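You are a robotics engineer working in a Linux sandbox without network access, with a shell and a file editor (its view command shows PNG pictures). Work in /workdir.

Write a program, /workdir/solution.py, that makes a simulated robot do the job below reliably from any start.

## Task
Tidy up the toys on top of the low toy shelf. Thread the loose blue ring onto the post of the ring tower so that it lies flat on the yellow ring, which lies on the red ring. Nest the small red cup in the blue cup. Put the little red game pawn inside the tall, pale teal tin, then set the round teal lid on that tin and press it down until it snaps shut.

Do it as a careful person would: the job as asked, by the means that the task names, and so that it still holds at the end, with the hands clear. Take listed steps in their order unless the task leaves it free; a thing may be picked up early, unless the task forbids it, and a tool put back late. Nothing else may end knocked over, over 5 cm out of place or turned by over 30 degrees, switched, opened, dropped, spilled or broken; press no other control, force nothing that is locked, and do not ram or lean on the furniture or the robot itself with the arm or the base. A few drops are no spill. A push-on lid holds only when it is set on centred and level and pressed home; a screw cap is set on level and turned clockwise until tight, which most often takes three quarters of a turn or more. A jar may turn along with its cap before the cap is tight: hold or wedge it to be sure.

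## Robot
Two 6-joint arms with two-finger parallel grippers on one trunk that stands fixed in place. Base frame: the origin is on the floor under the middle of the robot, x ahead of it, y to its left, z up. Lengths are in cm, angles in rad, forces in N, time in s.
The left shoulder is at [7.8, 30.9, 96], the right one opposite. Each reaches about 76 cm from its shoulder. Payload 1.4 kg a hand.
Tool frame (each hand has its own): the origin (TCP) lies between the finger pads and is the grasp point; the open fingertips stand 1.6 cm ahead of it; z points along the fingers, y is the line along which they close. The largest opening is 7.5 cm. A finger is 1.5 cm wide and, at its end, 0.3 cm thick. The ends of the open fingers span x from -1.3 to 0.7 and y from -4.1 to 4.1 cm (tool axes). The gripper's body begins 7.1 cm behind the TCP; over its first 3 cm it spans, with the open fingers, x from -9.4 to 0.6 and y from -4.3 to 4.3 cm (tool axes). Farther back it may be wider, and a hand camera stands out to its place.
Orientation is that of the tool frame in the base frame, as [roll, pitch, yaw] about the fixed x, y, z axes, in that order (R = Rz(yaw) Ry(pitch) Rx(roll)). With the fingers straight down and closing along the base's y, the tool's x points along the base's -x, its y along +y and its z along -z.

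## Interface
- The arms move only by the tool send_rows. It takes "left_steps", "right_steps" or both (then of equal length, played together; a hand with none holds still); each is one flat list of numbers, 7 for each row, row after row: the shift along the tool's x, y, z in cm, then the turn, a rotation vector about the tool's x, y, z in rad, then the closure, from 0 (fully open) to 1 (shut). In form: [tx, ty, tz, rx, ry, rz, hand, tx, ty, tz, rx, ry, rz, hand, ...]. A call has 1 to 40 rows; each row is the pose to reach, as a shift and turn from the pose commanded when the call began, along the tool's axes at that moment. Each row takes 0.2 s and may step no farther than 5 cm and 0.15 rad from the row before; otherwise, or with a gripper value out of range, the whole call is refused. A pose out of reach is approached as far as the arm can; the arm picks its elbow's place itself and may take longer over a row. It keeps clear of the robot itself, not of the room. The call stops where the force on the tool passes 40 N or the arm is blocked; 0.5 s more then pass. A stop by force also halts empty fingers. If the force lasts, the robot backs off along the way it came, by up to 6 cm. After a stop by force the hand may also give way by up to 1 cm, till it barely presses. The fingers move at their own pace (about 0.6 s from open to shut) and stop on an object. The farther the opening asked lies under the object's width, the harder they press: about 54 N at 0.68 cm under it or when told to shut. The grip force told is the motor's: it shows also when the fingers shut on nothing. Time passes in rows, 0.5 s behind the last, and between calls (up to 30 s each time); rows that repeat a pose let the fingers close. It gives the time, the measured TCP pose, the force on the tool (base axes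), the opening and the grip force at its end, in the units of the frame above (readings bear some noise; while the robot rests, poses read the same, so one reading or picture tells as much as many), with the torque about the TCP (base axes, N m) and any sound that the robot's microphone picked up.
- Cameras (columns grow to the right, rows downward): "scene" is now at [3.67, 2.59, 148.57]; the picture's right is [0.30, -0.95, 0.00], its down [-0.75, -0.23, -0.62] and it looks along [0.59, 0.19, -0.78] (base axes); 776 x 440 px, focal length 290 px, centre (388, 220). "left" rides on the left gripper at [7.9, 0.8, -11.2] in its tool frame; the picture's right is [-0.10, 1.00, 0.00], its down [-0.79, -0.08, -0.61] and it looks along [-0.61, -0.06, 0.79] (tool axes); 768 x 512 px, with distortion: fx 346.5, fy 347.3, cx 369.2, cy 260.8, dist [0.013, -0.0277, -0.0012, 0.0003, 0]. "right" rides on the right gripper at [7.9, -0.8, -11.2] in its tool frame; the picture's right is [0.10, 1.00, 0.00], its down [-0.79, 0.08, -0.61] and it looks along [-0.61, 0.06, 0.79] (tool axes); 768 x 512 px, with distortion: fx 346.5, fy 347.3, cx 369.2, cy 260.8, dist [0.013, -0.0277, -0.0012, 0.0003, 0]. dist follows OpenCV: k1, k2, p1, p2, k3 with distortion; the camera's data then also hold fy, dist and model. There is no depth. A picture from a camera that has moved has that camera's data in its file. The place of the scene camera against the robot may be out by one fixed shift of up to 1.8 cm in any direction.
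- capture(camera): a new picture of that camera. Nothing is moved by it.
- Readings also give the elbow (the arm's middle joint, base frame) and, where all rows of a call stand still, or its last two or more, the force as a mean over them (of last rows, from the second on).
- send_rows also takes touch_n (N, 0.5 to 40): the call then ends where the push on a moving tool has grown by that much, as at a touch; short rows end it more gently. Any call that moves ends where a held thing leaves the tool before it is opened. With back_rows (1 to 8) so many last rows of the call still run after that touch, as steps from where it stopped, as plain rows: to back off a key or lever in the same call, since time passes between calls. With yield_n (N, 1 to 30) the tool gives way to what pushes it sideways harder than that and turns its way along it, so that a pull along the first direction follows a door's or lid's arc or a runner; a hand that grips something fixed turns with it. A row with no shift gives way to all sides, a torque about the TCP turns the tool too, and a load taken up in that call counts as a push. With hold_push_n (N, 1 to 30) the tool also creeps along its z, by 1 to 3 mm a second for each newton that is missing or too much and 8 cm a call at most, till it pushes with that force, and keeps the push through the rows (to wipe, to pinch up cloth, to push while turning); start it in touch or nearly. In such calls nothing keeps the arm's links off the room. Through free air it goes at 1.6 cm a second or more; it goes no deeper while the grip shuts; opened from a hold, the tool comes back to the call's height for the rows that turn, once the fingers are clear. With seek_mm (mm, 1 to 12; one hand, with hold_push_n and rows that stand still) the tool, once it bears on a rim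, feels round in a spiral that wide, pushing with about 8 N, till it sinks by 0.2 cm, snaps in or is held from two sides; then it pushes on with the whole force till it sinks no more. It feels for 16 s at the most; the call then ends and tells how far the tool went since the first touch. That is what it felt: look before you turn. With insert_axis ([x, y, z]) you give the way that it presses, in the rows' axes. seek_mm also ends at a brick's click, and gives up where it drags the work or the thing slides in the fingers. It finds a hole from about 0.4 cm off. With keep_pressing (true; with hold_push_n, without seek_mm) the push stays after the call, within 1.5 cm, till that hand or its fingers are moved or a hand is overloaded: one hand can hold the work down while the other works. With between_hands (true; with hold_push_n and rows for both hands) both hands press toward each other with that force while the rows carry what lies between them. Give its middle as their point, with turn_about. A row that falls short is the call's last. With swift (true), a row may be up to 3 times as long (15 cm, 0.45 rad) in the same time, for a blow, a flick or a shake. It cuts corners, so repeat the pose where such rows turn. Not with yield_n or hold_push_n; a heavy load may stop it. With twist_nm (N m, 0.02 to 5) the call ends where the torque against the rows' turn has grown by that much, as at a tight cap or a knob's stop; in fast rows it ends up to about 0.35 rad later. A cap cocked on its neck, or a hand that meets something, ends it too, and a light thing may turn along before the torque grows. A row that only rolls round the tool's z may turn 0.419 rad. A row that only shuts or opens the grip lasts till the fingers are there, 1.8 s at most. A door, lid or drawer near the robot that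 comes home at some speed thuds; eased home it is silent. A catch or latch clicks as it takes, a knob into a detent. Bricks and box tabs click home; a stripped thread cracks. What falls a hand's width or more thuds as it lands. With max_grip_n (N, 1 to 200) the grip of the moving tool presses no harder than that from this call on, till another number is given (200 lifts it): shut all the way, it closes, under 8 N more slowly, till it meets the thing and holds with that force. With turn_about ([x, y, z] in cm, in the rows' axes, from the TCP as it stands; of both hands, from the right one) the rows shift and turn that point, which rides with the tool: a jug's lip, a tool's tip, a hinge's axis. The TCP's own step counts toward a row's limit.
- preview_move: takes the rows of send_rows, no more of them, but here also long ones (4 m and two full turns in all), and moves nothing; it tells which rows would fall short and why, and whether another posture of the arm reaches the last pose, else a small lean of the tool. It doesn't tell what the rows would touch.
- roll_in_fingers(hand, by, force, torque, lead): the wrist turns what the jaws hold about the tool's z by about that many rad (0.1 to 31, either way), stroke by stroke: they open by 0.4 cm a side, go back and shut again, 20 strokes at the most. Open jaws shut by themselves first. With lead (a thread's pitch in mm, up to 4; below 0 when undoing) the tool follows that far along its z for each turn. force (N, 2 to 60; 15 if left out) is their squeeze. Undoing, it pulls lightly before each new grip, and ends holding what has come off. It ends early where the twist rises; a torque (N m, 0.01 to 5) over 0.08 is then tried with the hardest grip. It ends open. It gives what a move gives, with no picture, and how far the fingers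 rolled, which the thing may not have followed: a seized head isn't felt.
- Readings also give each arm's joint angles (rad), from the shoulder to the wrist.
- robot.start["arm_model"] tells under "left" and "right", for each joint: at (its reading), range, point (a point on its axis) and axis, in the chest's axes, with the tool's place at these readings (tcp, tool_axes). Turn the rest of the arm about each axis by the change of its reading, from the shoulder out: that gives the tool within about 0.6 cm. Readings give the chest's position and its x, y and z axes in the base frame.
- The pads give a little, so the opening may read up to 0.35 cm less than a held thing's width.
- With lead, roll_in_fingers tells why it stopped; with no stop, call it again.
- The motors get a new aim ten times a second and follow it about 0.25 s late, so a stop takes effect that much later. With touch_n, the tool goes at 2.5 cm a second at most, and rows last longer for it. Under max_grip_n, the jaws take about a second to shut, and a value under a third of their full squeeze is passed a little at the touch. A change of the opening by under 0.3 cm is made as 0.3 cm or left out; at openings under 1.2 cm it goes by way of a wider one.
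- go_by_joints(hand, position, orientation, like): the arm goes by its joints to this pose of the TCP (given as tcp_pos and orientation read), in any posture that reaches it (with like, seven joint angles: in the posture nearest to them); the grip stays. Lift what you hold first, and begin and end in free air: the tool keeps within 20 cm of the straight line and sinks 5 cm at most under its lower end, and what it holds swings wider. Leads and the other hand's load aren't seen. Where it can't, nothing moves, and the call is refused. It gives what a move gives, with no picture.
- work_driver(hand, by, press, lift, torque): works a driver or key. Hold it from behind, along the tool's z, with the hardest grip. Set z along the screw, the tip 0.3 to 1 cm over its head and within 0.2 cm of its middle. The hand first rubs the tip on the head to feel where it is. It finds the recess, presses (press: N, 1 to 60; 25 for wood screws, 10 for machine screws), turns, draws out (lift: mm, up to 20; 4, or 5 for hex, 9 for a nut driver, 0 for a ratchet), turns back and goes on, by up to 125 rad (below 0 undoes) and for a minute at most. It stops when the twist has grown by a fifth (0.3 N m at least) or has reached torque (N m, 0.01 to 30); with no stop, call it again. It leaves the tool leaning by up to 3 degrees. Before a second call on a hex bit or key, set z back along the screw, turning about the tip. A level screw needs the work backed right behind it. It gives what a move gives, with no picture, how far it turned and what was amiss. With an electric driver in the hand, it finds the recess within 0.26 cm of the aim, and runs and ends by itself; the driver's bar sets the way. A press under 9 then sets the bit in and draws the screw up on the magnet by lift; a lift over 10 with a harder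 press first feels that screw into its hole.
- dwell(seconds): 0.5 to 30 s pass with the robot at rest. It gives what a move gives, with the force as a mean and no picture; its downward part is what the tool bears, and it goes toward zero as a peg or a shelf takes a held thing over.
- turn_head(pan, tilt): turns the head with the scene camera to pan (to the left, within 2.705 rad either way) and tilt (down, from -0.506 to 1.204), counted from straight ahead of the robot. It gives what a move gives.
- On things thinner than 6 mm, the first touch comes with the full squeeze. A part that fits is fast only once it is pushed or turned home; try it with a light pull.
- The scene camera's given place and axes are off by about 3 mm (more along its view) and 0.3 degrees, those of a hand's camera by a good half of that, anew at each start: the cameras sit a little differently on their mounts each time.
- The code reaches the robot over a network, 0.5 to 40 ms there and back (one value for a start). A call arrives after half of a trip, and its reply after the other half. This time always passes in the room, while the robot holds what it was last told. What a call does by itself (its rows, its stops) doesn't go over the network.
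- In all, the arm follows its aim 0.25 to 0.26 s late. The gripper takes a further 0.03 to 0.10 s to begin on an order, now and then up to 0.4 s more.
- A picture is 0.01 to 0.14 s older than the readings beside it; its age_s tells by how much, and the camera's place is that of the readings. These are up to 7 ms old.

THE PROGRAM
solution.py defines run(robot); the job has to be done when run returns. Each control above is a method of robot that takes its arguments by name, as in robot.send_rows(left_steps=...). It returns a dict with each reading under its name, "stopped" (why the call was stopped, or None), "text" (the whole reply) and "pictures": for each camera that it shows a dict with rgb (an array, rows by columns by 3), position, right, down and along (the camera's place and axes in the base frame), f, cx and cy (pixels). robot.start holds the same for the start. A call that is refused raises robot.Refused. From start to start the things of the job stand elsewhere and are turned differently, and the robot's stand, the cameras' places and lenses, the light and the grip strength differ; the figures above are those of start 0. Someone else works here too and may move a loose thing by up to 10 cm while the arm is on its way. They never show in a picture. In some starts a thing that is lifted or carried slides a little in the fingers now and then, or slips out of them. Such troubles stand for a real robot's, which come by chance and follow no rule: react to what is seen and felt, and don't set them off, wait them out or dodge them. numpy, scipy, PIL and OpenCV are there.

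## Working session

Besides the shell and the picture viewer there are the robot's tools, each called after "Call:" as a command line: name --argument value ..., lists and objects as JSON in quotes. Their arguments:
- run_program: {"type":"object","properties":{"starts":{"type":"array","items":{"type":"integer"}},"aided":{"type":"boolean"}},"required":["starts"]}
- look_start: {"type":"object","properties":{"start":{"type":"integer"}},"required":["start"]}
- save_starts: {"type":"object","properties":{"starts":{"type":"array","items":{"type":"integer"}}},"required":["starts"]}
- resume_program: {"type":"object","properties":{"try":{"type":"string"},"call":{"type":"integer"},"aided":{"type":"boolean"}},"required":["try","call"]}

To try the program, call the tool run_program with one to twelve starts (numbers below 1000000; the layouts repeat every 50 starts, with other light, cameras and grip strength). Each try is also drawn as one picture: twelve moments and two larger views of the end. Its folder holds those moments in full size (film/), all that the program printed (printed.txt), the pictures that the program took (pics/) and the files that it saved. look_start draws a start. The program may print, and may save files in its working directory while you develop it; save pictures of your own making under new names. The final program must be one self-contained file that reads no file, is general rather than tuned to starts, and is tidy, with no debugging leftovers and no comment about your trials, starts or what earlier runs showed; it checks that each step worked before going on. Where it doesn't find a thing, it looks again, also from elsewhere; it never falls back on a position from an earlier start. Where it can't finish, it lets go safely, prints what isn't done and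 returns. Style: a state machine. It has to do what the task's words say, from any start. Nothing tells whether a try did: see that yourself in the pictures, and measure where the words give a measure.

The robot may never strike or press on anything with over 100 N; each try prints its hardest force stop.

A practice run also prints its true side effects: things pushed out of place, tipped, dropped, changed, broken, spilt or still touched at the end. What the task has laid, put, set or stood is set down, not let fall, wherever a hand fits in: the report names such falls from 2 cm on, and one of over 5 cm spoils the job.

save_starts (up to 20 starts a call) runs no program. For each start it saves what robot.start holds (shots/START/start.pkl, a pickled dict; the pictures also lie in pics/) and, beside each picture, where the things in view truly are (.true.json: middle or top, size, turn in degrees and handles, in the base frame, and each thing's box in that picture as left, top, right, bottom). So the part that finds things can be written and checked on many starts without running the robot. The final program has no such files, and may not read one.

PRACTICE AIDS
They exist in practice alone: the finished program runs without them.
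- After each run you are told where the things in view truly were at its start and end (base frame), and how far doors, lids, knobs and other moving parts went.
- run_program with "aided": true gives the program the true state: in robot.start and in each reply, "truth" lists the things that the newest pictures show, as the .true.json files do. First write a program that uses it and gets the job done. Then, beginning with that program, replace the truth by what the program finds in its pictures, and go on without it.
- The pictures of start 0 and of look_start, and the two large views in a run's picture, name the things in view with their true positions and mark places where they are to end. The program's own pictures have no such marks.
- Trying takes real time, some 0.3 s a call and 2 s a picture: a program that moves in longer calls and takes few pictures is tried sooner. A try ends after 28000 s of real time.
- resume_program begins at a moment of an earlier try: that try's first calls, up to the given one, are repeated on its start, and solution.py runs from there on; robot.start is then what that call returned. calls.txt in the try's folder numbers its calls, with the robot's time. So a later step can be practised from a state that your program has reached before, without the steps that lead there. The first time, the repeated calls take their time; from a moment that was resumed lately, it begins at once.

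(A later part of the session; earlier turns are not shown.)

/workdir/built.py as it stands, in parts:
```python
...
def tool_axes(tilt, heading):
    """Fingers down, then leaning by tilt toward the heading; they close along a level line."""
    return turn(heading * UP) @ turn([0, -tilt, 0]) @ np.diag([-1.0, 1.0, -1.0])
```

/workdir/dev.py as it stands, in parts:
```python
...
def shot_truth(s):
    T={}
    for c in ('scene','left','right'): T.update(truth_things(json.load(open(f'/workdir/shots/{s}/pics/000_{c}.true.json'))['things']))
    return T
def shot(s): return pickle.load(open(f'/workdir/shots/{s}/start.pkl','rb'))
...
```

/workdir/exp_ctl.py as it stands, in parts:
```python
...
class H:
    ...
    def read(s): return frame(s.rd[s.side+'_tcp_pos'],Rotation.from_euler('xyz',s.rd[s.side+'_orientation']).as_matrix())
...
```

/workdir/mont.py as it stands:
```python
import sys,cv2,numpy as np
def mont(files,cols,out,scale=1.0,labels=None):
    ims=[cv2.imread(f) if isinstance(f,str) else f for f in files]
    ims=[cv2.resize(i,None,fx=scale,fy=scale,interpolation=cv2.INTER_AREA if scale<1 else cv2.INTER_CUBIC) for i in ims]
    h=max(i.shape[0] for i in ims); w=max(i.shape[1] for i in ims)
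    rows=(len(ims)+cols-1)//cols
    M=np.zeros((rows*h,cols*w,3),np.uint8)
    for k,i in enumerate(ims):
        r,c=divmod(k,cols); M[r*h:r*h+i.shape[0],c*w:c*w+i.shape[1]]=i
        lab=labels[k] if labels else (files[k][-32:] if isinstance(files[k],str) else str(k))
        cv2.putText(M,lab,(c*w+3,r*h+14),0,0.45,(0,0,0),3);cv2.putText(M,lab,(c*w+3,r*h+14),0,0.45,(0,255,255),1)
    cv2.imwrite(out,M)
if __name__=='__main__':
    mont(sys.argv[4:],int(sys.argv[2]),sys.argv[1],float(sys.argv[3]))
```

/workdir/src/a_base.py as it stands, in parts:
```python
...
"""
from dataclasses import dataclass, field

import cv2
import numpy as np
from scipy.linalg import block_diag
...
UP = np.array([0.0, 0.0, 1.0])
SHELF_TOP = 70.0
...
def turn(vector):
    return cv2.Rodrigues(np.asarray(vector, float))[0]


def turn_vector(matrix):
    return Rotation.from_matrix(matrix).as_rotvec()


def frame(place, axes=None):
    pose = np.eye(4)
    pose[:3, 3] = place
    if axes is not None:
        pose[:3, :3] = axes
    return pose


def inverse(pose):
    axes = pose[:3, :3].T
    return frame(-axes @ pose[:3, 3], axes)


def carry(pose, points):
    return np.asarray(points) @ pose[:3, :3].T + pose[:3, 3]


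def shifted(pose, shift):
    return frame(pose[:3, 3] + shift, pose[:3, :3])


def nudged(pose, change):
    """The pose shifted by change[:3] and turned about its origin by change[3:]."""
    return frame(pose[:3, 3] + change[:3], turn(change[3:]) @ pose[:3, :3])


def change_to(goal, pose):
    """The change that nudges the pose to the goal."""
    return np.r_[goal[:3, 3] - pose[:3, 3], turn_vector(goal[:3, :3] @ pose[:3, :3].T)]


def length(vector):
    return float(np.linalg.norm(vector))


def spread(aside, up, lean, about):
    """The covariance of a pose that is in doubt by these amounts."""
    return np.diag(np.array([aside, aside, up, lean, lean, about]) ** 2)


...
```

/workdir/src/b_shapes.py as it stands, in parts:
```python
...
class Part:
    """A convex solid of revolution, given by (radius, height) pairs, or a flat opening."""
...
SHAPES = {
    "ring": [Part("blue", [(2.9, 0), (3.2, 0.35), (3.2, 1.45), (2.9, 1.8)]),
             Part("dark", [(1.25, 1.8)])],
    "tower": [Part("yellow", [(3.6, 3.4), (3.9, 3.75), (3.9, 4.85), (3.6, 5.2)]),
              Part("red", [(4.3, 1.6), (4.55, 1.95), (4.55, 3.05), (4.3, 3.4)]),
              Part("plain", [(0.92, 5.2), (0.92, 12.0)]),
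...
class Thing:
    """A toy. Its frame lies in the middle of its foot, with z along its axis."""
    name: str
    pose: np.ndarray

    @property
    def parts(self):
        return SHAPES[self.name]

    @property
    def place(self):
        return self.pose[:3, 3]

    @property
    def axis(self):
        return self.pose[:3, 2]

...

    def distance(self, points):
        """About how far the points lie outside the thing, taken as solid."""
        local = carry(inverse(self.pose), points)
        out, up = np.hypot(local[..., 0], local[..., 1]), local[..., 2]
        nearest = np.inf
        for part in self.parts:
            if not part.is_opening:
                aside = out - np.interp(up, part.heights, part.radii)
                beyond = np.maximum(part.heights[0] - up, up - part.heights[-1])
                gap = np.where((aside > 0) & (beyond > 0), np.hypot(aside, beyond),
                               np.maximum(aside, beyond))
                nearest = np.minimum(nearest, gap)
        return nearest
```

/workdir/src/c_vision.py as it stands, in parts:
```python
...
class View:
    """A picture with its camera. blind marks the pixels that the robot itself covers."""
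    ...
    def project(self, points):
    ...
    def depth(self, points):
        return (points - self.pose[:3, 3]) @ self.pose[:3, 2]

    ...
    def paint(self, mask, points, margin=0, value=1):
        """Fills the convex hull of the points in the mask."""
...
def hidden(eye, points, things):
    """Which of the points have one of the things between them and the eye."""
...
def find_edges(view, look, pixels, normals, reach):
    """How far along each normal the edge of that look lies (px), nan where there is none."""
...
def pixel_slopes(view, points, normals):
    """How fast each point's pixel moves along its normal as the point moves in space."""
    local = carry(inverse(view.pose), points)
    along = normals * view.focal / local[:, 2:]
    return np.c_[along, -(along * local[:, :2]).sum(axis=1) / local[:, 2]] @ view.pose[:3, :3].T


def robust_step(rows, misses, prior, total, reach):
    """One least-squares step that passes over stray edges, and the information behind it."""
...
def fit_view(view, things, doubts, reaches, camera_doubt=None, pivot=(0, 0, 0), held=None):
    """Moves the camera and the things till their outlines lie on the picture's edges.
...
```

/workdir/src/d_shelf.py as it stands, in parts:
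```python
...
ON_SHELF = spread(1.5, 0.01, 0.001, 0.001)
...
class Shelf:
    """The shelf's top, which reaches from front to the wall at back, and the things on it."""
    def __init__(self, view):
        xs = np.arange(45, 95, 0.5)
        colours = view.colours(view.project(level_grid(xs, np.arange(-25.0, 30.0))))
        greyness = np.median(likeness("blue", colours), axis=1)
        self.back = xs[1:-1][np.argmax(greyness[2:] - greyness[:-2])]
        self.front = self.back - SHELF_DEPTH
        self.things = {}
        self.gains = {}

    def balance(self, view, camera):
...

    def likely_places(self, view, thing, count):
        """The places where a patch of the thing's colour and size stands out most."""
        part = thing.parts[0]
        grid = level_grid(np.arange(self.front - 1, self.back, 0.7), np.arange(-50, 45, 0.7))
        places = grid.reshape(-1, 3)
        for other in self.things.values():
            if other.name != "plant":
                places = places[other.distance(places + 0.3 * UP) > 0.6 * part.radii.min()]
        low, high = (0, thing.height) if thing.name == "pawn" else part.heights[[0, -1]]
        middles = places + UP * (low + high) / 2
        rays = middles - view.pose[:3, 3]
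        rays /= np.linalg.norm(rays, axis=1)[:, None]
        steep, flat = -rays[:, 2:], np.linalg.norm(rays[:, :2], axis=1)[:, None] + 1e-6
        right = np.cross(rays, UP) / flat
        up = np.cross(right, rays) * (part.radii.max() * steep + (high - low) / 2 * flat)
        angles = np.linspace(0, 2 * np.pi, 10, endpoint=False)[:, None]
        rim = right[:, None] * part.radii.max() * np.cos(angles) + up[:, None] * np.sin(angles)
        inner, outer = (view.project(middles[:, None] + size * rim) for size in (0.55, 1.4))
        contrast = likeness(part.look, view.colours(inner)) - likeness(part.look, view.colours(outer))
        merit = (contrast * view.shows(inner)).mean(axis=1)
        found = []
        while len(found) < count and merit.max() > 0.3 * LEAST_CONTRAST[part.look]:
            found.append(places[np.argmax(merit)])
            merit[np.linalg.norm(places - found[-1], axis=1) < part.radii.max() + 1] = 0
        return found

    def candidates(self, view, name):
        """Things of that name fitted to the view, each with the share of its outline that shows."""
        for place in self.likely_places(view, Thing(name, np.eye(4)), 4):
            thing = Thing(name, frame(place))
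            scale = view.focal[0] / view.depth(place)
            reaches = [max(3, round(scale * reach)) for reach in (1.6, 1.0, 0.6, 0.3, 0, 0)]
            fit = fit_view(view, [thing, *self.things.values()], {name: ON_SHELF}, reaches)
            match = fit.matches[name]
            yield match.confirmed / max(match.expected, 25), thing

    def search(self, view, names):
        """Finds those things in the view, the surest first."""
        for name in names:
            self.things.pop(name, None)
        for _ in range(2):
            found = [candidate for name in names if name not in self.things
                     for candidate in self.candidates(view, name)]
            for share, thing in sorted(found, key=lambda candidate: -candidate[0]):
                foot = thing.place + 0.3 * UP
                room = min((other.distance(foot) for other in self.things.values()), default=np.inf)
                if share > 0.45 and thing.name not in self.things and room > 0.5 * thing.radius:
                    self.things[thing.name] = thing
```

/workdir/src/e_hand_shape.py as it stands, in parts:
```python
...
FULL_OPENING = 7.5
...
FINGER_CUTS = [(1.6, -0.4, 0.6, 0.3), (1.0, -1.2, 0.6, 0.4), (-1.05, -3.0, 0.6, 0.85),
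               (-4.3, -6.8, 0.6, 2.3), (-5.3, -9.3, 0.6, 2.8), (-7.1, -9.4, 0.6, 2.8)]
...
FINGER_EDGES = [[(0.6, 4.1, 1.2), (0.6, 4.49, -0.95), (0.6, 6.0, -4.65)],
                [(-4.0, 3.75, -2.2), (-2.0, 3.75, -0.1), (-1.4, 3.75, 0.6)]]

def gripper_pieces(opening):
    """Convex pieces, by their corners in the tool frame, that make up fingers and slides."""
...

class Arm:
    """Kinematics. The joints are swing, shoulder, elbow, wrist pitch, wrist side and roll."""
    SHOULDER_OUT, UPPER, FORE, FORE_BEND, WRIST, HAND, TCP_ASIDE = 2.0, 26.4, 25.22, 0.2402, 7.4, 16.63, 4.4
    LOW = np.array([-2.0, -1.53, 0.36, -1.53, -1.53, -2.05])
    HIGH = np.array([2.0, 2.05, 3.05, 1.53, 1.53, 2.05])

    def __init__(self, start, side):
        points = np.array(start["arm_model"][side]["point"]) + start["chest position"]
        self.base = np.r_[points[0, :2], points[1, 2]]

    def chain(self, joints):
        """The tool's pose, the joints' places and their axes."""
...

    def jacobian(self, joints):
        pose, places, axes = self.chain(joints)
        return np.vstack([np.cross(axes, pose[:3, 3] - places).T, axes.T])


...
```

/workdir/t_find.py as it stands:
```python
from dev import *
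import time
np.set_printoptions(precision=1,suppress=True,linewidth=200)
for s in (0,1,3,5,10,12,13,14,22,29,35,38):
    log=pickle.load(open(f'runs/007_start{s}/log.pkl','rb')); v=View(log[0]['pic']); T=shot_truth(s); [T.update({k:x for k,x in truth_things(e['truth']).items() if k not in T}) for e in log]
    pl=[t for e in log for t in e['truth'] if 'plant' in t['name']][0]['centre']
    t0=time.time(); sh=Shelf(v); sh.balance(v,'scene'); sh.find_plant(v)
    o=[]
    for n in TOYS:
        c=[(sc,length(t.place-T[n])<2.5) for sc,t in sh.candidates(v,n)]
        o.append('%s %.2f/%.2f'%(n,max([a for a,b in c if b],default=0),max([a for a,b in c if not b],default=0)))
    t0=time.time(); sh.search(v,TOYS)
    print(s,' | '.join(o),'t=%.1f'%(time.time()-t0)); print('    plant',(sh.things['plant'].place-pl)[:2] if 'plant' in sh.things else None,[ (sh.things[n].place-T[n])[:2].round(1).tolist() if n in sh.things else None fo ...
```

View /workdir/v/a.png

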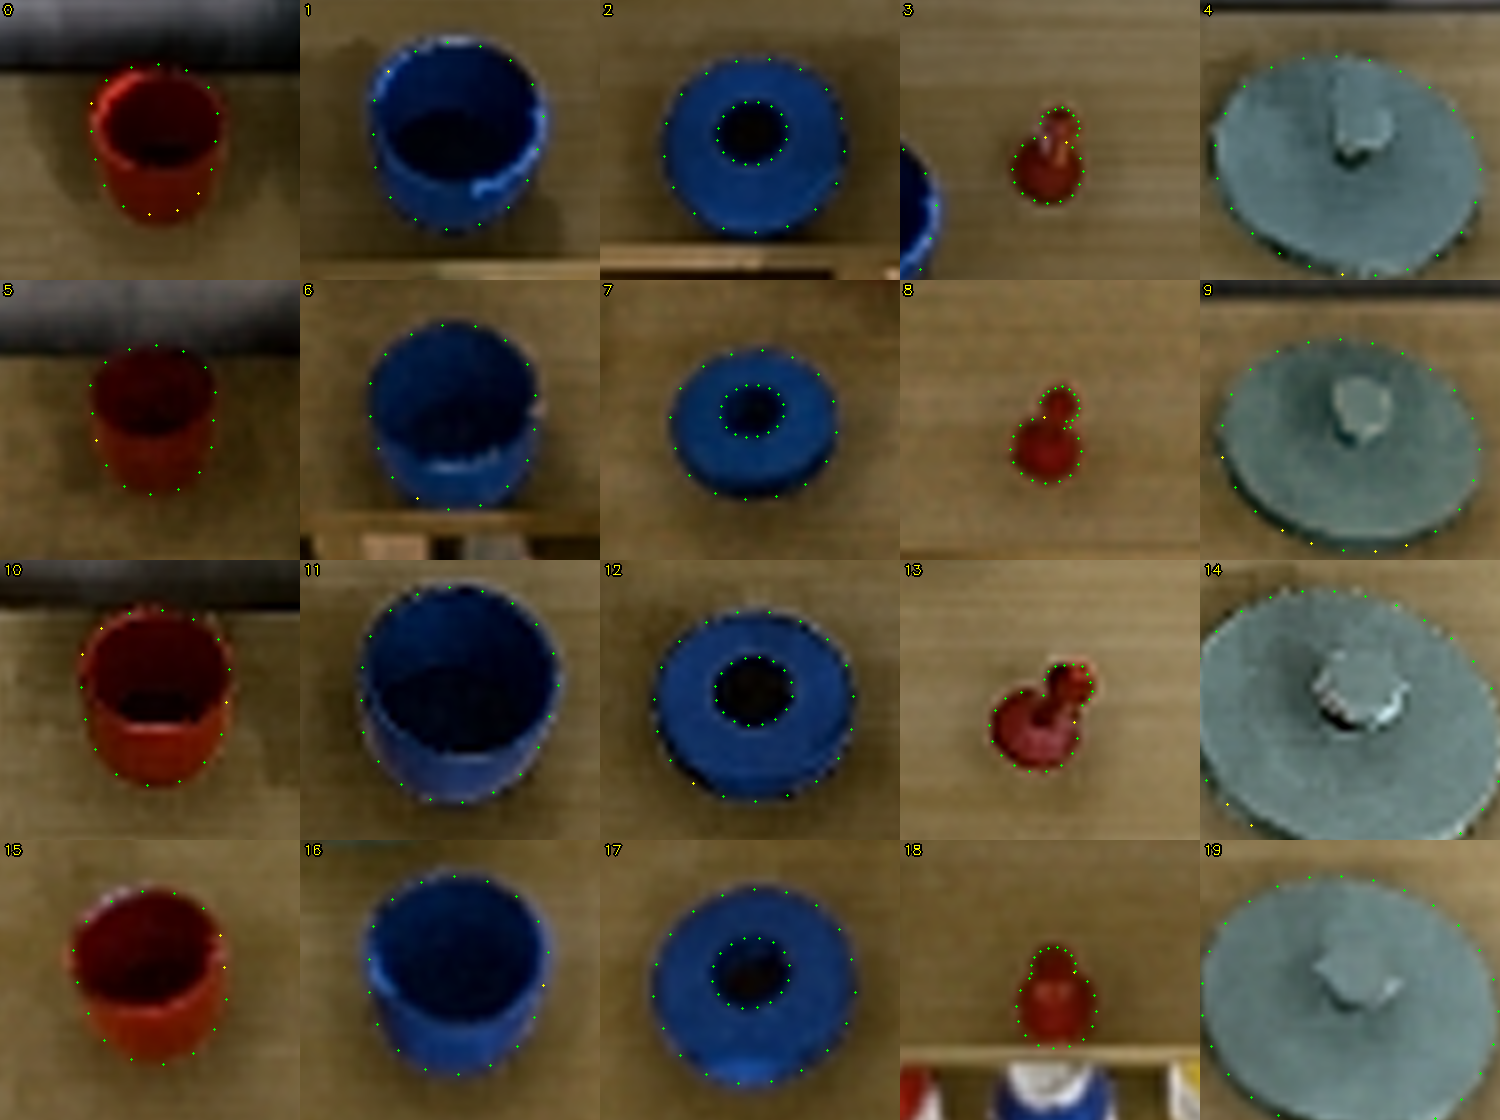

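```bash
cd /workdir; python - <<'E'
p='src/d_shelf.py'; s=open(p).read()
old=s[s.index('    def candidates('):]
new='''    def candidates(self, view, name):
        """Things of that name that fit the view, each with the weight of its evidence."""
        for place in self.likely_places(view, Thing(name, np.eye(4)), 4):
            thing = Thing(name, frame(place))
            scale = view.focal[0] / view.depth(place)
            reaches = [max(3, round(scale * reach)) for reach in (1.6, 1.0, 0.6, 0.3, 0, 0)]
            match = fit_view(view, [thing, *self.things.values()], {name: ON_SHELF}, reaches).matches[name]
            if match.share > 0.5 and match.confirmed > 9:
                yield 2 * match.confirmed - match.expected, thing

    def search(self, view, names):
        """Finds those things in the view, the surest first."""
        for name in names:
            self.things.pop(name, None)
        for _ in range(2):
            found = [candidate for name in names if name not in self.things
                     for candidate in self.candidates(view, name)]
            for _, thing in sorted(found, key=lambda candidate: -candidate[0]):
                foot = thing.place + 0.3 * UP
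                room = min((other.distance(foot) for other in self.things.values()), default=np.inf)
                if thing.name not in self.things and room > 0.5 * thing.radius:
                    self.things[thing.name] = thing
'''
open(p,'w').write(s.replace(old,new))
p='src/e_hand_shape.py'; s=open(p).read()
s=s.replace("[(-4.0, 3.75, -2.2), (-2.0, 3.75, -0.1), (-1.4, 3.75, 0.6)]]","[(-4.0, 3.94, -2.2), (-2.0, 3.8, -0.1), (-1.4, 3.79, 0.6)]]")
s=s.replace('''class Arm:
''','''@cache
def finger_points(opening):
    """Points on the fingers' outer faces, in the tool frame."""
    cuts = np.array(FINGER_CUTS[::-1]).T
    points = []
    for z in np.arange(1.6, -5.9, -0.5):
        low, high, thick = (np.interp(z, cuts[0], column) for column in cuts[1:])
        points += [(x, side * (opening / 2 + thick), z) for side in (-1, 1)
                   for x in np.linspace(low, high, int(high - low) + 2)]
    return np.array(points)


# Balls (x, y, z, radius) in the tool frame that take in the gripper's body and its camera.
BODY_BALLS = np.array(
    [(x, y, -6.6, 0.5) for x in np.linspace(-8.9, 0.1, 10) for y in np.linspace(-3.9, 3.9, 9)]
    + [(x, y, -9.0, 1.2) for x in np.linspace(-8.2, -0.6, 4) for y in (-3.2, 0, 3.2)]
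    + [(x, 0, -12.0, 1.4) for x in (0.0, 2.0, 4.0, 6.0)]
    + [(8.5, y, -12.0, 2.3) for y in (-0.8, 0.8)]
    + [(-4.4, 0, z, 3.4) for z in (-11.0, -14.0)])


class Arm:
''')
s=s.replace('''    def jacobian(self, joints):''','''    def link_balls(self, joints):
        """Balls (x, y, z, radius) that take in the forearm and the wrist."""
        _, places, axes = self.chain(joints)
        middles = [(places[2] + places[3]) / 2, places[3], places[4], places[4] + 6.5 * axes[4]]
        return np.c_[middles, [4.0, 5.0, 4.5, 5.0]]

    def jacobian(self, joints):''')
open(p,'w').write(s)
p='src/a_base.py'; s=open(p).read()
s=s.replace("from dataclasses import dataclass, field\n","from dataclasses import dataclass\nfrom enum import Enum, auto\nfrom functools import cache\n")
s=s.replace('''def spread(''','''def turn_onto(start, end):
    """The least turn that takes one unit vector onto another."""
    axis = np.cross(start, end)
    return turn(axis * np.arctan2(length(axis), start @ end) / (length(axis) + 1e-12))


def spread(''')
open(p,'w').write(s)
E
cat > src/f_hand.py <<'E'


# ----------------------------------------------------------------------------- a hand

FRICTION_LAG = np.array([0.004, 0.012, 0.011, 0.009, 0.005, 0.005])
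BACKLASH = np.array([0.0017, 0.0006, 0.0003, 0.0004, 0.0009, 0.0005])
WOBBLE = spread(0.2, 0.2, 0.005, 0.005)


class Setback(Exception):
    """A step has not worked out."""


class Hand:
    """An arm with its gripper and camera.

    The tool's true pose follows from the joints' readings and twelve errors: an offset for each
    joint and a change of the pose as a whole. A Kalman filter learns them from the pictures.
    """

    def __init__(self, robot, side):
        self.robot, self.side, self.reply = robot, side, robot.start
        self.arm = Arm(robot.start, side)
        self.inward = 1 if side == "right" else -1
        self.aim = self.arm.pose(self.joints)
        self.mount = inverse(self.aim) @ View(robot.start["pictures"][side]).pose
        self.way = np.ones(6)
        self.lag = {1: FRICTION_LAG, -1: -FRICTION_LAG}
        self.opening = FULL_OPENING
        self.errors = np.zeros(12)
        slopes = self.arm.jacobian([0, 0.3, 1.6, 1.0, 0, 0])[:3]
        offsets = np.linalg.inv(np.eye(6) / 0.07 ** 2 + slopes.T @ slopes / 0.8 ** 2)
        self.doubt = block_diag(offsets, spread(1.5, 0.3, 0.004, 0.008))
        self.has_looked = False

    # ---- where it is

    def reading(self, name):
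        return self.reply[f"{self.side}_{name}"]

    @property
    def joints(self):
        swing, shoulder, _, elbow, pitch, side, roll = self.reading("joint angles")
        return np.array([self.inward * swing, shoulder, elbow, pitch,
                         self.inward * (np.pi / 2 - side), self.inward * roll])

    @property
    def offsets(self):
        return self.errors[:6] - BACKLASH * self.way

    def pose_at(self, joints):
        return nudged(self.arm.pose(joints + self.offsets), self.errors[6:])

    @property
    def pose(self):
        return self.pose_at(self.joints)

    def joints_for(self, pose):
        return self.arm.joints(nudged(pose, -self.errors[6:])) - self.offsets

    def leeway(self, pose):
        joints = self.joints_for(pose)
        return min(self.arm.leeway(joints), self.arm.leeway(joints + self.offsets))

    def error_slopes(self):
        return np.c_[self.arm.jacobian(self.joints + self.offsets), np.eye(6)]

    def pose_doubt(self):
        return self.error_slopes() @ self.doubt @ self.error_slopes().T

    def learn(self, pose, doubt):
        """Takes in the tool's pose as a picture has shown it."""
        gain = self.doubt @ self.error_slopes().T @ np.linalg.inv(self.pose_doubt())
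        self.doubt = self.doubt + gain @ (doubt - self.pose_doubt()) @ gain.T
        self.errors += gain @ change_to(pose, self.pose)
        self.errors[6:] += change_to(pose, self.pose)
        self.has_looked = True

    # ---- its camera

    def view(self):
        view = View(self.robot.capture(camera=self.side)["pictures"][self.side])
        view.pose = self.pose @ self.mount
        if not self.has_looked:
            self.find_fingers(view)
        for piece in gripper_pieces(self.reading("gripper_width")):
            view.paint(view.blind, carry(self.pose, piece), margin=6)
        return view

    def find_fingers(self, view):
        """Corrects the camera's place on the gripper by the edges of the open fingers."""
        tool, total = self.pose, np.zeros(3)
        for reach in (16, 10, 6, 4):
            rows, misses = [], []
            for edge, side in ((edge, side) for edge in FINGER_EDGES for side in (-1, 1)):
                line = np.vstack([np.linspace(*ends, 8, endpoint=False) for ends in zip(edge, edge[1:])])
                points = carry(tool, line * [1, side, 1])
                pixels = view.project(points)
                normals = np.gradient(pixels, axis=0)[:, ::-1] * [side, -side]
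                normals /= np.linalg.norm(normals, axis=1)[:, None]
                offsets = find_edges(view, "dark", pixels, normals, reach)
                rows.extend(-pixel_slopes(view, points, normals)[np.isfinite(offsets)])
                misses.extend(offsets[np.isfinite(offsets)])
            step, _ = robust_step(np.reshape(rows, (-1, 3)), np.array(misses), np.eye(3) / 0.15 ** 2,
                                  total, reach)
            total += step
            view.pose = shifted(view.pose, step)
        self.mount = inverse(tool) @ view.pose

    # ---- its moves

    def send(self, poses, **options):
        """Commands the poses in turn. A stop is a setback."""
        steps = []
        for start, end in zip([self.aim, *poses], poses):
            change = change_to(end, start)
            count = int(max(length(change[:3]) / 4.5, length(change[3:]) / 0.13)) + 1
            steps += [nudged(start, change * (k + 1) / count) for k in range(count)]
        for first in range(0, len(steps), 40):
            rows = []
            for pose in steps[first:first + 40]:
                local = inverse(self.aim) @ pose
                rows += [*local[:3, 3], *turn_vector(local[:3, :3]), 1 - self.opening / FULL_OPENING]
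            self.reply = self.robot.send_rows(**{f"{self.side}_steps": list(map(float, rows))}, **options)
            self.aim = pose
            if stop := self.reply["stopped"]:
                self.reset_aim()
                raise Setback(f"the {self.side} arm was stopped: {stop}")

    def reset_aim(self):
        """Makes the pose that the arm has its commanded pose, which a stop leaves unknown."""
        place, angles = self.reading("tcp_pos"), self.reading("orientation")
        self.aim = frame(place, Rotation.from_euler("xyz", angles).as_matrix())
        self.reply = self.robot.go_by_joints(hand=self.side, position=place, orientation=angles,
                                             like=self.reading("joint angles"))

    def follow(self, path, in_touch=False):
        """Takes the joints along the path, each led by the lag that its friction causes."""
        start = last = self.joints
        aim, driven, poses = self.arm.joints(self.aim), np.zeros(6, bool), []
        for joints in path:
            moving = np.abs(joints - last) > 0.0012
            driven |= moving
            self.way = np.where(moving, np.sign(joints - last), self.way)
            last = np.where(moving, joints, last)
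            aim = np.where(driven, joints + np.where(self.way > 0, self.lag[1], self.lag[-1]), aim)
            poses.append(self.arm.pose(np.clip(aim, Arm.LOW - 0.03, Arm.HIGH)))
        self.doubt[6:, 6:] += WOBBLE * np.clip(np.abs(last - start).max() / 0.3, 0.1, 1)
        self.send([*poses, poses[-1]])
        if not in_touch:
            lag = np.clip(aim - self.joints, -2.5 * FRICTION_LAG, 2.5 * FRICTION_LAG)
            for way in (1, -1):
                self.lag[way] = np.where(driven & (self.way == way), lag, self.lag[way])

    def swing_to(self, joints, pace=2.5):
        """Goes by the joints, easing in and out, at about pace cm a row."""
        start = self.joints
        poses = [self.arm.pose(between) for between in np.linspace(start, joints, 9)]
        changes = np.array([change_to(*pair) for pair in zip(poses, poses[1:])])
        extent = np.linalg.norm(changes * [1, 1, 1, 28, 28, 28], axis=1).sum()
        self.follow([start + (joints - start) * share for share in easing(extent / pace)])

    def slide_to(self, pose, pace=0.8, in_touch=False):
        """Goes along a straight line, easing in and out, at about pace cm a row."""
        start = self.pose
        change = change_to(pose, start)
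        extent = length(change * [1, 1, 1, 15, 15, 15])
        self.follow([np.clip(self.joints_for(nudged(start, change * share)), Arm.LOW, Arm.HIGH)
                     for share in easing(extent / pace)], in_touch)

    def settle_at(self, pose, aside=0.15, up=0.25):
        """Slides to the pose, then makes up for what friction has left of the way."""
        for _ in range(4):
            miss = change_to(pose, self.pose)
            if length(miss[:2]) < aside and abs(miss[2]) < up and length(miss[3:]) < 0.02:
                return
            self.slide_to(pose)

    def set_fingers(self, opening, force=30):
        self.opening = opening
        self.send([self.aim] * 2, max_grip_n=force)


def easing(rows):
    """Shares of a way, one for each of at least so many rows, with a soft start and end."""
    return (1 - np.cos(np.linspace(0, np.pi, int(rows) + 3)[1:])) / 2
E
python t_find.py 2>&1 | grep plant | head -3; cat > t_mount.py <<'E'
from dev import *
np.set_printoptions(precision=2,suppress=True,linewidth=200)
class RB:
    def capture(s,camera): return {'pictures':{camera:s.pic}}
for s in (0,1,3,5,10,12,13,14,22,29,35,38):
    log=pickle.load(open(f'runs/007_start{s}/log.pkl','rb')); rb=RB(); rb.start=shot(s)
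    for k in ('left','right'):
        o=[]
        for pic in [rb.start['pictures'][k]]+[e['pic'] for e in log if e['cam']==k]:
            h=Hand(rb,k); m=h.mount.copy(); rb.pic=pic; h.view(); o.append((h.mount-m)[:3,3])
        print(s,k,np.median(o,0),np.std(o,0),np.abs(o-np.median(o,0)).max(0))
E
python t_mount.py
```

```text
    plant [4.  1.8] [[0.9, 0.5], [1.4, -0.3], [1.3, -0.7], [0.7, -0.1], [0.7, 0.3], [1.1, 0.0], [0.7, -0.5]]
    plant [4.1 0.9] [[1.1, -0.2], [1.4, -0.8], [1.3, -1.3], [0.6, -0.7], [0.7, -0.4], [1.6, -0.3], [0.8, -0.9]]
    plant [4.7 1.6] [[1.4, 0.7], [1.7, 0.3], [2.0, -0.2], [1.4, 0.2], [1.3, 0.7], [2.1, 0.6], [1.2, 0.2]]
0 left [-0.08  0.01  0.05] [0.   0.   0.01] [0.   0.   0.03]
0 right [0.05 0.02 0.09] [0.   0.   0.01] [0.01 0.   0.01]
1 left [0.09 0.13 0.03] [0.   0.   0.01] [0.01 0.   0.02]
1 right [-0.1  -0.14 -0.07] [0.   0.   0.01] [0.01 0.   0.02]
3 left [ 0.01 -0.01 -0.12] [0.   0.   0.01] [0.   0.01 0.02]
3 right [ 0.2   0.1  -0.29] [0.   0.   0.01] [0.01 0.   0.03]
5 left [ 0.23 -0.04 -0.08] [0. 0. 0.] [0.   0.   0.01]
5 right [-0.35 -0.13  0.04] [0.   0.   0.01] [0.01 0.   0.02]
10 left [ 0.09  0.09 -0.17] [0.01 0.   0.02] [0.02 0.   0.06]
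10 right [-0.06 -0.01  0.07] [0. 0. 0.] [0. 0. 0.]
12 left [ 0.17  0.12 -0.25] [0.   0.   0.01] [0.01 0.   0.02]
12 right [-0.34 -0.06  0.12] [0. 0. 0.] [0.01 0.   0.01]
13 left [-0.35  0.22  0.  ] [0.   0.   0.01] [0.   0.   0.02]
13 right [-0.07  0.01  0.2 ] [0.   0.   0.01] [0.01 0.   0.02]
14 left [ 0.24  0.04 -0.22] [0.03 0.01 0.08] [0.04 0.02 0.12]
14 right [ 0.2  -0.1  -0.19] [0.   0.   0.01] [0.01 0.   0.03]
22 left [ 0.39 -0.01 -0.25] [0.02 0.   0.06] [0.04 0.   0.12]
22 right [ 0.19  0.11 -0.35] [0.01 0.   0.02] [0.01 0.   0.04]
29 left [-0.03  0.02 -0.07] [0.   0.   0.01] [0.   0.   0.01]
29 right [-0.12  0.29  0.19] [0.   0.   0.01] [0.   0.   0.02]
35 left [0.06 0.14 0.  ] [0.   0.   0.01] [0.01 0.   0.01]
35 right [ 0.21  0.1  -0.14] [0.   0.   0.01] [0.   0.   0.01]
38 left [ 0.26  0.02 -0.21] [0.01 0.01 0.03] [0.02 0.02 0.08]
38 right [-0.16  0.24 -0.19] [0.01 0.   0.03] [0.02 0.01 0.07]
```

```bash
cd /workdir; python - <<'E'
p='src/b_shapes.py'; s=open(p).read()
s=s.replace('''    name: str
    pose: np.ndarray

    @property
    def parts(self):
        return SHAPES[self.name]
''','''    name: str
    pose: np.ndarray
    parts: list = None

    def __post_init__(self):
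        self.parts = self.parts or SHAPES[self.name]
''')
s=s.replace('''    def distance(self, points):''','''    @property
    def points(self):
        return carry(self.pose, np.vstack([part.points[::4] for part in self.parts]))

    def distance(self, points):''')
open(p,'w').write(s)
p='src/a_base.py'; s=open(p).read()
s=s.replace("from dataclasses import dataclass\n","from collections import Counter\nfrom dataclasses import dataclass, replace\n")
open(p,'w').write(s)
p='src/d_shelf.py'; s=open(p).read()
s=s.replace('''        self.things = {}
        self.gains''','''        self.things = {}
        self.shapes = dict(SHAPES)
        self.gains''')
s=s.replace('''Thing(name, np.eye(4)), 4):
            thing = Thing(name, frame(place))''','''Thing(name, np.eye(4), self.shapes[name]), 4):
            thing = Thing(name, frame(place), self.shapes[name])''')
s=s.replace('''    def likely_places(''','''    def join(self, name, target):
        """Makes a toy that has been put away a part of the one that bears it."""
        thing, bearer = self.things.pop(name), self.things[target]
        rise = thing.place[2] - bearer.place[2]
        added = [Part(part.look, [(radius, height + rise) for radius, height in part.profile])
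                 for part in thing.parts if not part.is_opening]
        bearer.parts = self.shapes[target] = bearer.parts + added

    def likely_places(''')
open(p,'w').write(s)
E
cat > src/g_plan.py <<'E'


# ----------------------------------------------------------------------------- planning

PARKED = np.array([-0.6, -0.35, 1.85, 1.4, 0, 0])
OVERLOOKING = np.array([0.45, -0.1, 1.95, 0.95, 0, 0])
TILTS = np.radians(np.arange(10, 63, 4))
HEADINGS = np.radians([0, -12, 12, -25, 25, -40, 40, -60, 60])
STAND_OFF = 7.0
HOVER = 1.5


@dataclass(frozen=True)
class Job:
    """The thing is gripped at grip_height, where it is so wide, bite cm behind the fingertips.

    Its foot has to pass the target's rim and go down to the seat. A target's wall, given by its
    radius, may keep the fingers from taking it all the way.
    """
    wording: str
    thing: str
    target: str
    width: float
    grip_height: float
    bite: float
    force: float
    rim: float
    seat: float
    wall: float = 0.0

    @property
    def opening(self):
        return min(self.width + 2.4, FULL_OPENING)

    @property
    def release_opening(self):
        return min(self.width + 1.2, FULL_OPENING)

    def grip(self, tilt):
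        """The thing's pose in the tool frame when a tool that leans by tilt takes it."""
        axes = tool_axes(tilt, 0).T
        pad = np.array([0.1 - 0.42 * self.bite, 0, 1.6 - 0.91 * self.bite])
        return frame(pad - self.grip_height * axes[:, 2], axes)


RING = Job("thread the blue ring onto the post", "ring", "tower",
           width=6.4, grip_height=1.45, bite=0.9, force=25, rim=12.0, seat=5.2)
CUP = Job("nest the red cup in the blue cup", "red cup", "blue cup",
          width=5.1, grip_height=3.95, bite=0.9, force=15, rim=4.2, seat=0.5, wall=2.85)
PAWN = Job("put the pawn in the tin", "pawn", "tin",
           width=1.4, grip_height=3.45, bite=0.6, force=20, rim=12.8, seat=0.4, wall=4.92)
LID = Job("press the lid onto the tin", "lid", "tin",
          width=2.46, grip_height=3.0, bite=1.3, force=45, rim=12.8, seat=12.8)
JOBS = (RING, CUP, PAWN, LID)


def tool_for(grip, foot, heading):
    """The tool's pose that has the gripped thing upright with its foot at that place."""
    axes = tool_axes(0, heading)
    axes = turn_onto(axes @ grip[:3, 2], UP) @ axes
    return frame(foot - axes @ grip[:3, 3], axes)


def backed(pose, distance):
    """The pose drawn back, halfway between upward and backward along the fingers."""
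    way = UP - pose[:3, 2]
    return shifted(pose, way * distance / length(way))


@dataclass
class Stance:
    """How a hand stands at a place: its heading, and the thing's foot from that place."""
    merit: float
    heading: float = 0.0
    foot: np.ndarray = None


class Planner:
    """Finds poses and ways for a hand that keep clear of the shelf, the wall and the things."""

    def __init__(self, shelf, hand):
        self.shelf, self.hand = shelf, hand

    def gaps(self, path, opening, load=None, near=()):
        """The least gap at each of the joint positions. load has points in the tool frame.

        Fingers and load may touch the things named near, and then the shelf as well.
        """
        hand = self.hand
        tips = finger_points(round(opening, 1))
        tips = tips if load is None else np.vstack([tips, load])
        local = np.vstack([np.c_[tips, np.zeros(len(tips))], BODY_BALLS])
        balls = np.array([np.vstack([np.c_[carry(hand.pose_at(joints), local[:, :3]), local[:, 3]],
                                     hand.arm.link_balls(joints + hand.offsets) + [*hand.errors[6:9], 0]])
                          for joints in path])
        points, spared = balls[..., :3], np.where(np.arange(balls.shape[1]) < len(tips), 100.0, 0)
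        gaps = np.minimum(self.shelf.back - points[..., 0], points[..., 2] - SHELF_TOP + spared * bool(near))
        for thing in self.shelf.things.values():
            close = np.hypot(*(points[..., :2] - thing.place[:2]).T).T < thing.radius + 9
            distances = thing.distance(points[close]) + (spared * close)[close] * (thing.name in near)
            gaps[close] = np.minimum(gaps[close], distances)
        return (gaps - balls[..., 3]).min(axis=1)

    def merit(self, poses, thing, opening, load=None):
        """How good a row of poses at the thing is. The last one is to give a view of it."""
        leeway = min(map(self.hand.leeway, poses))
        if leeway < 0.04:
            return -np.inf
        gap = self.gaps(map(self.hand.joints_for, poses), opening, load, near=[thing.name]).min()
        others = [other for other in self.shelf.things.values() if other is not thing]
        covered = hidden((poses[-1] @ self.hand.mount)[:3, 3], thing.points, others).mean()
        return min(gap, 2.5) + 2 * min(gap - 0.8, 0) + 5 * min(leeway, 0.35) - 3 * covered

    def headings(self, place):
        """Headings to try at a place, each with its cost."""
        x, y, _ = place - self.hand.arm.base
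        return [(np.arctan2(y, x) + heading, 0.4 * abs(heading)) for heading in HEADINGS]

    def pick_stance(self, job, grip):
        thing, best = self.shelf.things[job.thing], Stance(-np.inf)
        for heading, cost in self.headings(thing.place):
            if 4.25 - cost > best.merit:
                pose = tool_for(grip, thing.place, heading)
                poses = [backed(pose, distance) for distance in (0, STAND_OFF / 2, STAND_OFF)]
                stance = Stance(self.merit(poses, thing, job.opening) - cost, heading)
                best = max(best, stance, key=lambda stance: stance.merit)
        return best

    def place_stance(self, job, grip):
        target, best = self.shelf.things[job.target], Stance(-np.inf)
        load = Thing(job.thing, grip).points
        for heading, cost in self.headings(target.place):
            for ahead in (-1.2, 0, 1.2, 2.4) if job is PAWN else (0,):
                foot = ahead * np.array([np.cos(heading), np.sin(heading), 0])
                foot[2] = self.lowest_foot(job, tool_for(grip, foot, heading))
                fall = 0.8 * (foot[2] - job.seat - 2.5) * (job is PAWN)
                if 4.25 - cost - fall > best.merit:
                    pose = tool_for(grip, target.place + foot, heading)
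                    hover = shifted(pose, UP * (job.rim + HOVER - foot[2]))
                    poses = [hover] if job is PAWN else [pose, hover]
                    merit = self.merit(poses, target, job.release_opening, load) - cost - fall
                    if self.hand.leeway(pose) > 0.04 and merit > best.merit:
                        best = Stance(merit, heading, foot)
        return best

    @staticmethod
    def lowest_foot(job, pose):
        """How low the foot can go in the target, for a tool's pose that has it at the target's foot."""
        if not job.wall:
            return job.seat
        fingers = finger_points(job.release_opening)
        balls = np.vstack([np.c_[fingers, np.zeros(len(fingers))], BODY_BALLS])
        points = carry(pose, balls[:, :3])
        over_wall = np.abs(np.hypot(points[:, 0], points[:, 1]) - job.wall) < balls[:, 3] + 0.7
        return max(job.seat, (job.rim + 0.3 - points[:, 2] + balls[:, 3])[over_wall].max(initial=0))

    def retreats(self, joints):
        """Ways, as lists of joint positions, that lead from a place into free air."""
        pose = self.hand.pose_at(joints)
        poses = [backed(pose, 6), backed(pose, 12), backed(pose, 18), shifted(pose, 11 * UP)]
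        raised = [np.clip(self.hand.joints_for(pose), Arm.LOW + 0.05, Arm.HIGH - 0.05) for pose in poses]
        folded = np.r_[joints[0], PARKED[1:]]
        return [[], *([joints] for joints in raised), [folded], [raised[1], folded]]

    def route(self, goal, load=None):
        """The joint positions by which the hand gets to the goal on the shortest clear way."""
        start, opening = self.hand.joints, self.hand.opening
        routes = [np.array([start, *out, *back[::-1], goal])
                  for out in self.retreats(start) for back in self.retreats(goal)]
        ends = self.gaps([start, goal], opening, load)
        shortfalls = []
        routes.sort(key=lambda route: np.linalg.norm(np.diff(route, axis=0), axis=1).sum() + 0.1 * len(route))
        for route in routes:
            path = np.vstack([np.linspace(a, b, int(length(b - a) / 0.06) + 2) for a, b in zip(route, route[1:])])
            from_ends = np.linalg.norm(path[:, None] - [start, goal], axis=2)
            wanted = np.minimum((ends - 0.2 + 6 * from_ends).min(axis=1), 2.5)
            shortfalls.append((wanted - self.gaps(path, opening, load)).max())
            if shortfalls[-1] < 0:
                break
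        if min(shortfalls) > 1.5:
            raise Setback(f"the {self.hand.side} hand has no clear way")
        return routes[np.argmin(shortfalls)][1:]


@dataclass
class Plan:
    merit: float
    hand: Hand
    grip: np.ndarray
    heading: float


def plan_job(shelf, hands, job):
    """The hand, grip and heading with which the thing is best taken and put away."""
    plans = []
    for hand in hands:
        planner = Planner(shelf, hand)
        for tilt in TILTS:
            grip = job.grip(tilt)
            pick = planner.pick_stance(job, grip)
            if pick.merit > -1:
                merit = pick.merit + planner.place_stance(job, grip).merit - abs(tilt - 0.4)
                plans.append(Plan(merit, hand, grip, pick.heading))
    best = max(plans, key=lambda plan: plan.merit, default=None)
    if best is None or best.merit < 0:
        raise Setback("no hand can get at the toys")
    return best
E
cat > t_plan.py <<'E'
from dev import *
import time,sys
np.set_printoptions(precision=1,suppress=True,linewidth=200)
class RB: pass
def world(s):
    T=shot_truth(s); rb=RB(); rb.start=shot(s); hands=[Hand(rb,k) for k in('left','right')]
    sh=Shelf.__new__(Shelf); sh.shapes=dict(SHAPES); sh.things={n:Thing(n,frame(p)) for n,p in T.items()}
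    pl=[t['centre'] for c in('scene','left','right') for t in json.load(open(f'shots/{s}/pics/000_{c}.true.json'))['things'] if 'plant' in t['name']]
    sh.back=pl[0][0]+19.7 if pl else 75
    if pl: sh.things['plant']=Thing('plant',frame([pl[0][0]+3,pl[0][1]+1,70]))
    return sh,hands
if __name__=='__main__':
  for s in range(40):
    sh,hands=world(s); o=[]; t0=time.time()
    for job in JOBS:
        if job.thing not in sh.things or job.target not in sh.things: o.append('-'); continue
        try: p=plan_job(sh,hands,job)
        except Setback: o.append('NONE'); continue
        pl=Planner(sh,p.hand); st=pl.place_stance(job,p.grip); th=sh.things[job.thing]
        a=tool_for(p.grip,th.place,p.heading); b=tool_for(p.grip,sh.things[job.target].place+st.foot,st.heading)
        g=pl.gaps([p.hand.joints_for(a)],job.opening,near=[job.thing])[0]
        o.append('%s %2.0f m%.1f g%.1f l%.2f/%.2f'%(p.hand.side[0],np.degrees(np.arccos(-a[2,2])),p.merit,g,p.hand.leeway(a),p.hand.leeway(b))+(' f%.1f'%(st.foot[2]-job.seat) if job.wall else ''))
        sh.things.pop(job.thing)
    print(s,' | '.join(o),'%.1fs'%(time.time()-t0),flush=True)
E
python t_plan.py
```

```text
0 l 42 m8.0 g2.8 l1.12/1.07 | l 58 m6.4 g1.0 l0.39/1.01 f1.2 | r 50 m4.7 g2.9 l0.92/0.63 f6.6 | - 0.5s
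1 l 42 m8.0 g2.8 l0.73/1.26 | l 54 m7.5 g2.0 l0.93/0.89 f1.2 | r 46 m4.9 g2.8 l0.70/0.83 f6.3 | r 38 m7.0 g5.0 l1.12/0.56 0.9s
2 l 42 m8.0 g2.8 l0.86/1.26 | l 50 m6.6 g1.2 l0.93/1.12 f1.2 | r 38 m6.2 g6.1 l0.59/0.75 f5.0 | - 0.7s
3 l 42 m8.0 g2.7 l0.72/1.16 | l 54 m6.7 g1.3 l0.94/1.10 f1.2 | r 38 m5.9 g4.0 l0.74/0.62 f5.4 | - 0.7s
4 l 42 m8.0 g2.8 l0.51/1.04 | l 34 m8.1 g5.2 l1.25/0.73 f1.2 | r 30 m6.5 g5.9 l1.00/0.64 f4.9 | - 0.7s
5 l 42 m8.0 g2.6 l1.06/1.17 | l 50 m7.5 g2.0 l0.56/0.82 f1.2 | r 38 m5.9 g6.1 l0.87/0.60 f5.4 | - 0.6s
6 l 42 m8.0 g2.8 l0.78/1.19 | l 50 m6.9 g1.5 l0.97/1.01 f1.2 | r 46 m5.6 g4.0 l1.05/0.63 f5.7 | - 0.7s
7 l 42 m8.0 g2.8 l1.05/1.14 | l 54 m7.1 g1.6 l0.89/0.95 f1.2 | r 38 m6.2 g6.1 l0.67/0.79 f5.0 | r 30 m8.4 g4.8 l1.13/0.55 0.8s
8 l 38 m7.8 g3.8 l0.47/0.98 | l 22 m8.3 g2.5 l0.97/0.48 f1.1 | r 38 m6.2 g5.2 l0.41/0.72 f5.0 | r 30 m8.4 g5.4 l1.22/0.45 0.8s
9 l 42 m8.0 g2.8 l0.62/1.24 | l 50 m8.0 g2.9 l0.99/1.05 f1.2 | r 46 m4.8 g4.0 l0.47/0.58 f6.3 | - 0.7s
10 l 42 m8.0 g2.8 l1.08/1.13 | l 58 m4.3 g0.5 l0.21/1.00 f1.2 | r 50 m4.5 g2.9 l0.97/0.47 f6.6 | - 0.6s
11 l 26 m7.4 g2.7 l0.96/1.25 | l 50 m7.9 g2.8 l0.86/1.08 f1.2 | r 38 m6.2 g6.1 l0.50/0.79 f5.0 | r 30 m8.4 g4.9 l1.16/0.55 0.9s
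12 l 42 m8.0 g2.8 l0.65/1.15 | l 54 m6.9 g1.4 l0.98/0.75 f1.2 | l 46 m4.9 g4.0 l1.11/0.55 f6.3 | - 0.7s
13 r 38 m7.8 g2.7 l1.17/0.74 | l 50 m7.8 g2.3 l1.03/1.03 f1.2 | r 30 m6.5 g6.3 l0.55/1.05 f4.9 | r 26 m8.4 g5.8 l1.20/0.87 1.0s
14 l 42 m8.0 g2.8 l1.10/1.05 | r 58 m6.0 g1.0 l0.30/0.69 f1.2 | r 46 m5.0 g4.0 l1.00/0.53 f6.3 | - 0.4s
15 l 26 m7.5 g2.6 l1.17/1.29 | l 58 m5.6 g0.6 l1.00/0.46 f1.2 | r 30 m6.2 g3.0 l1.17/0.95 f4.9 | r 26 m8.4 g3.9 l1.19/0.78 1.2s
16 r 42 m8.0 g2.7 l0.91/0.83 | l 30 m7.8 g2.0 l0.44/1.19 f1.2 | r 26 m7.0 g2.7 l0.98/0.89 f4.2 | r 22 m8.5 g5.8 l1.24/0.70 0.9s
17 l 42 m8.0 g2.8 l0.70/1.14 | l 22 m8.3 g2.7 l0.77/1.12 f1.1 | l 46 m5.0 g4.0 l1.07/0.56 f6.3 | - 0.7s
18 l 42 m8.0 g2.8 l0.82/1.20 | l 54 m7.4 g2.1 l0.94/1.04 f1.2 | r 26 m7.1 g5.2 l0.93/0.67 f4.2 | r 22 m8.5 g3.6 l0.89/0.43 0.8s
19 l 42 m8.0 g2.6 l0.90/1.16 | l 50 m7.9 g2.9 l0.65/1.01 f1.2 | r 50 m3.7 g2.9 l0.63/0.43 f7.3 | - 0.6s
20 l 42 m7.9 g2.6 l0.79/0.80 | l 42 m8.1 g2.5 l1.05/0.94 f1.2 | r 34 m6.0 g5.9 l0.61/0.95 f5.1 | r 34 m8.3 g2.8 l1.05/1.00 1.0s
21 l 42 m8.0 g2.8 l0.50/0.93 | l 34 m8.2 g2.5 l1.16/1.04 f1.2 | r 30 m6.2 g2.4 l0.88/0.71 f4.9 | r 26 m8.4 g5.1 l1.17/0.50 1.0s
22 l 42 m8.0 g2.8 l0.52/0.76 | r 30 m8.4 g4.3 l0.56/1.14 f1.2 | r 30 m6.5 g6.3 l1.00/0.67 f4.9 | r 26 m8.4 g4.1 l1.24/0.45 0.9s
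23 l 42 m8.0 g2.8 l0.91/1.08 | - | r 50 m4.2 g2.9 l0.64/0.53 f7.3 | - 0.4s
24 l 42 m8.0 g2.8 l0.92/1.26 | l 54 m6.8 g1.3 l0.79/0.96 f1.2 | r 38 m5.8 g3.0 l1.16/0.72 f5.4 | - 0.8s
25 l 42 m7.9 g2.8 l1.00/1.26 | l 22 m8.5 g2.7 l0.56/0.92 f1.1 | r 50 m4.7 g2.9 l1.01/0.59 f6.6 | - 0.8s
26 l 42 m8.0 g2.8 l0.85/0.98 | l 26 m8.3 g3.4 l0.91/0.74 f1.2 | r 30 m6.5 g6.3 l0.62/0.68 f4.9 | r 26 m8.4 g3.1 l1.14/0.46 0.8s
27 l 42 m8.0 g2.8 l0.82/0.99 | l 26 m8.4 g2.6 l0.90/1.00 f1.2 | r 30 m6.5 g6.3 l0.63/0.67 f4.9 | r 26 m8.4 g3.1 l1.13/0.45 0.9s
28 l 42 m8.0 g2.8 l0.92/1.00 | l 22 m8.5 g3.5 l0.70/1.10 f1.1 | r 38 m5.9 g4.7 l1.00/0.61 f5.4 | r 34 m8.2 g4.0 l1.17/0.40 0.9s
29 l 42 m8.0 g2.8 l0.93/1.19 | l 54 m6.4 g1.4 l0.29/0.94 f1.2 | r 50 m5.0 g2.9 l0.95/0.55 f6.3 | - 0.5s
30 l 42 m8.0 g2.8 l0.45/0.67 | l 30 m8.0 g2.9 l0.69/0.96 f1.2 | r 26 m7.1 g3.6 l0.82/0.78 f4.2 | r 22 m8.3 g3.2 l1.23/0.58 1.0s
31 l 42 m8.0 g2.8 l0.68/1.16 | l 42 m8.1 g2.7 l0.87/1.14 f1.2 | r 42 m5.9 g5.1 l0.85/0.62 f5.3 | - 0.6s
32 l 42 m8.0 g2.8 l0.52/1.21 | l 50 m6.4 g1.0 l0.94/1.07 f1.2 | r 30 m6.5 g5.1 l0.99/0.62 f4.9 | - 0.6s
33 l 42 m8.0 g2.8 l1.00/1.26 | l 30 m8.3 g2.5 l0.53/0.69 f1.2 | r 46 m5.0 g4.0 l0.61/0.55 f6.3 | r 46 m8.1 g2.9 l1.10/0.57 0.8s
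34 l 42 m8.0 g2.8 l0.73/1.27 | l 46 m8.0 g2.6 l0.90/1.00 f1.3 | r 46 m4.9 g4.0 l0.70/0.76 f6.3 | r 38 m6.6 g3.3 l1.06/0.46 0.8s
35 l 42 m8.0 g2.8 l1.04/1.23 | l 58 m5.7 g0.7 l0.61/0.71 f1.2 | r 50 m4.7 g2.9 l0.70/0.57 f6.6 | - 0.5s
36 l 42 m8.0 g2.8 l0.98/1.07 | l 42 m8.2 g2.7 l1.04/1.06 f1.2 | r 34 m6.1 g6.3 l0.43/1.06 f5.1 | r 34 m8.3 g3.5 l1.20/1.05 1.0s
37 l 42 m8.0 g2.8 l0.59/1.13 | l 50 m7.9 g2.6 l0.98/0.95 f1.2 | r 46 m5.1 g4.0 l0.51/0.47 f5.7 | - 0.6s
38 l 42 m8.0 g2.8 l0.71/1.04 | l 30 m8.4 g2.6 l1.08/1.14 f1.2 | r 26 m6.9 g5.3 l0.95/0.61 f4.2 | r 26 m8.4 g5.3 l1.13/0.58 0.8s
39 l 42 m8.0 g2.8 l0.84/1.15 | l 54 m6.9 g1.5 l0.67/1.06 f1.2 | r 50 m4.6 g2.9 l0.79/0.49 f6.6 | - 0.5s
```

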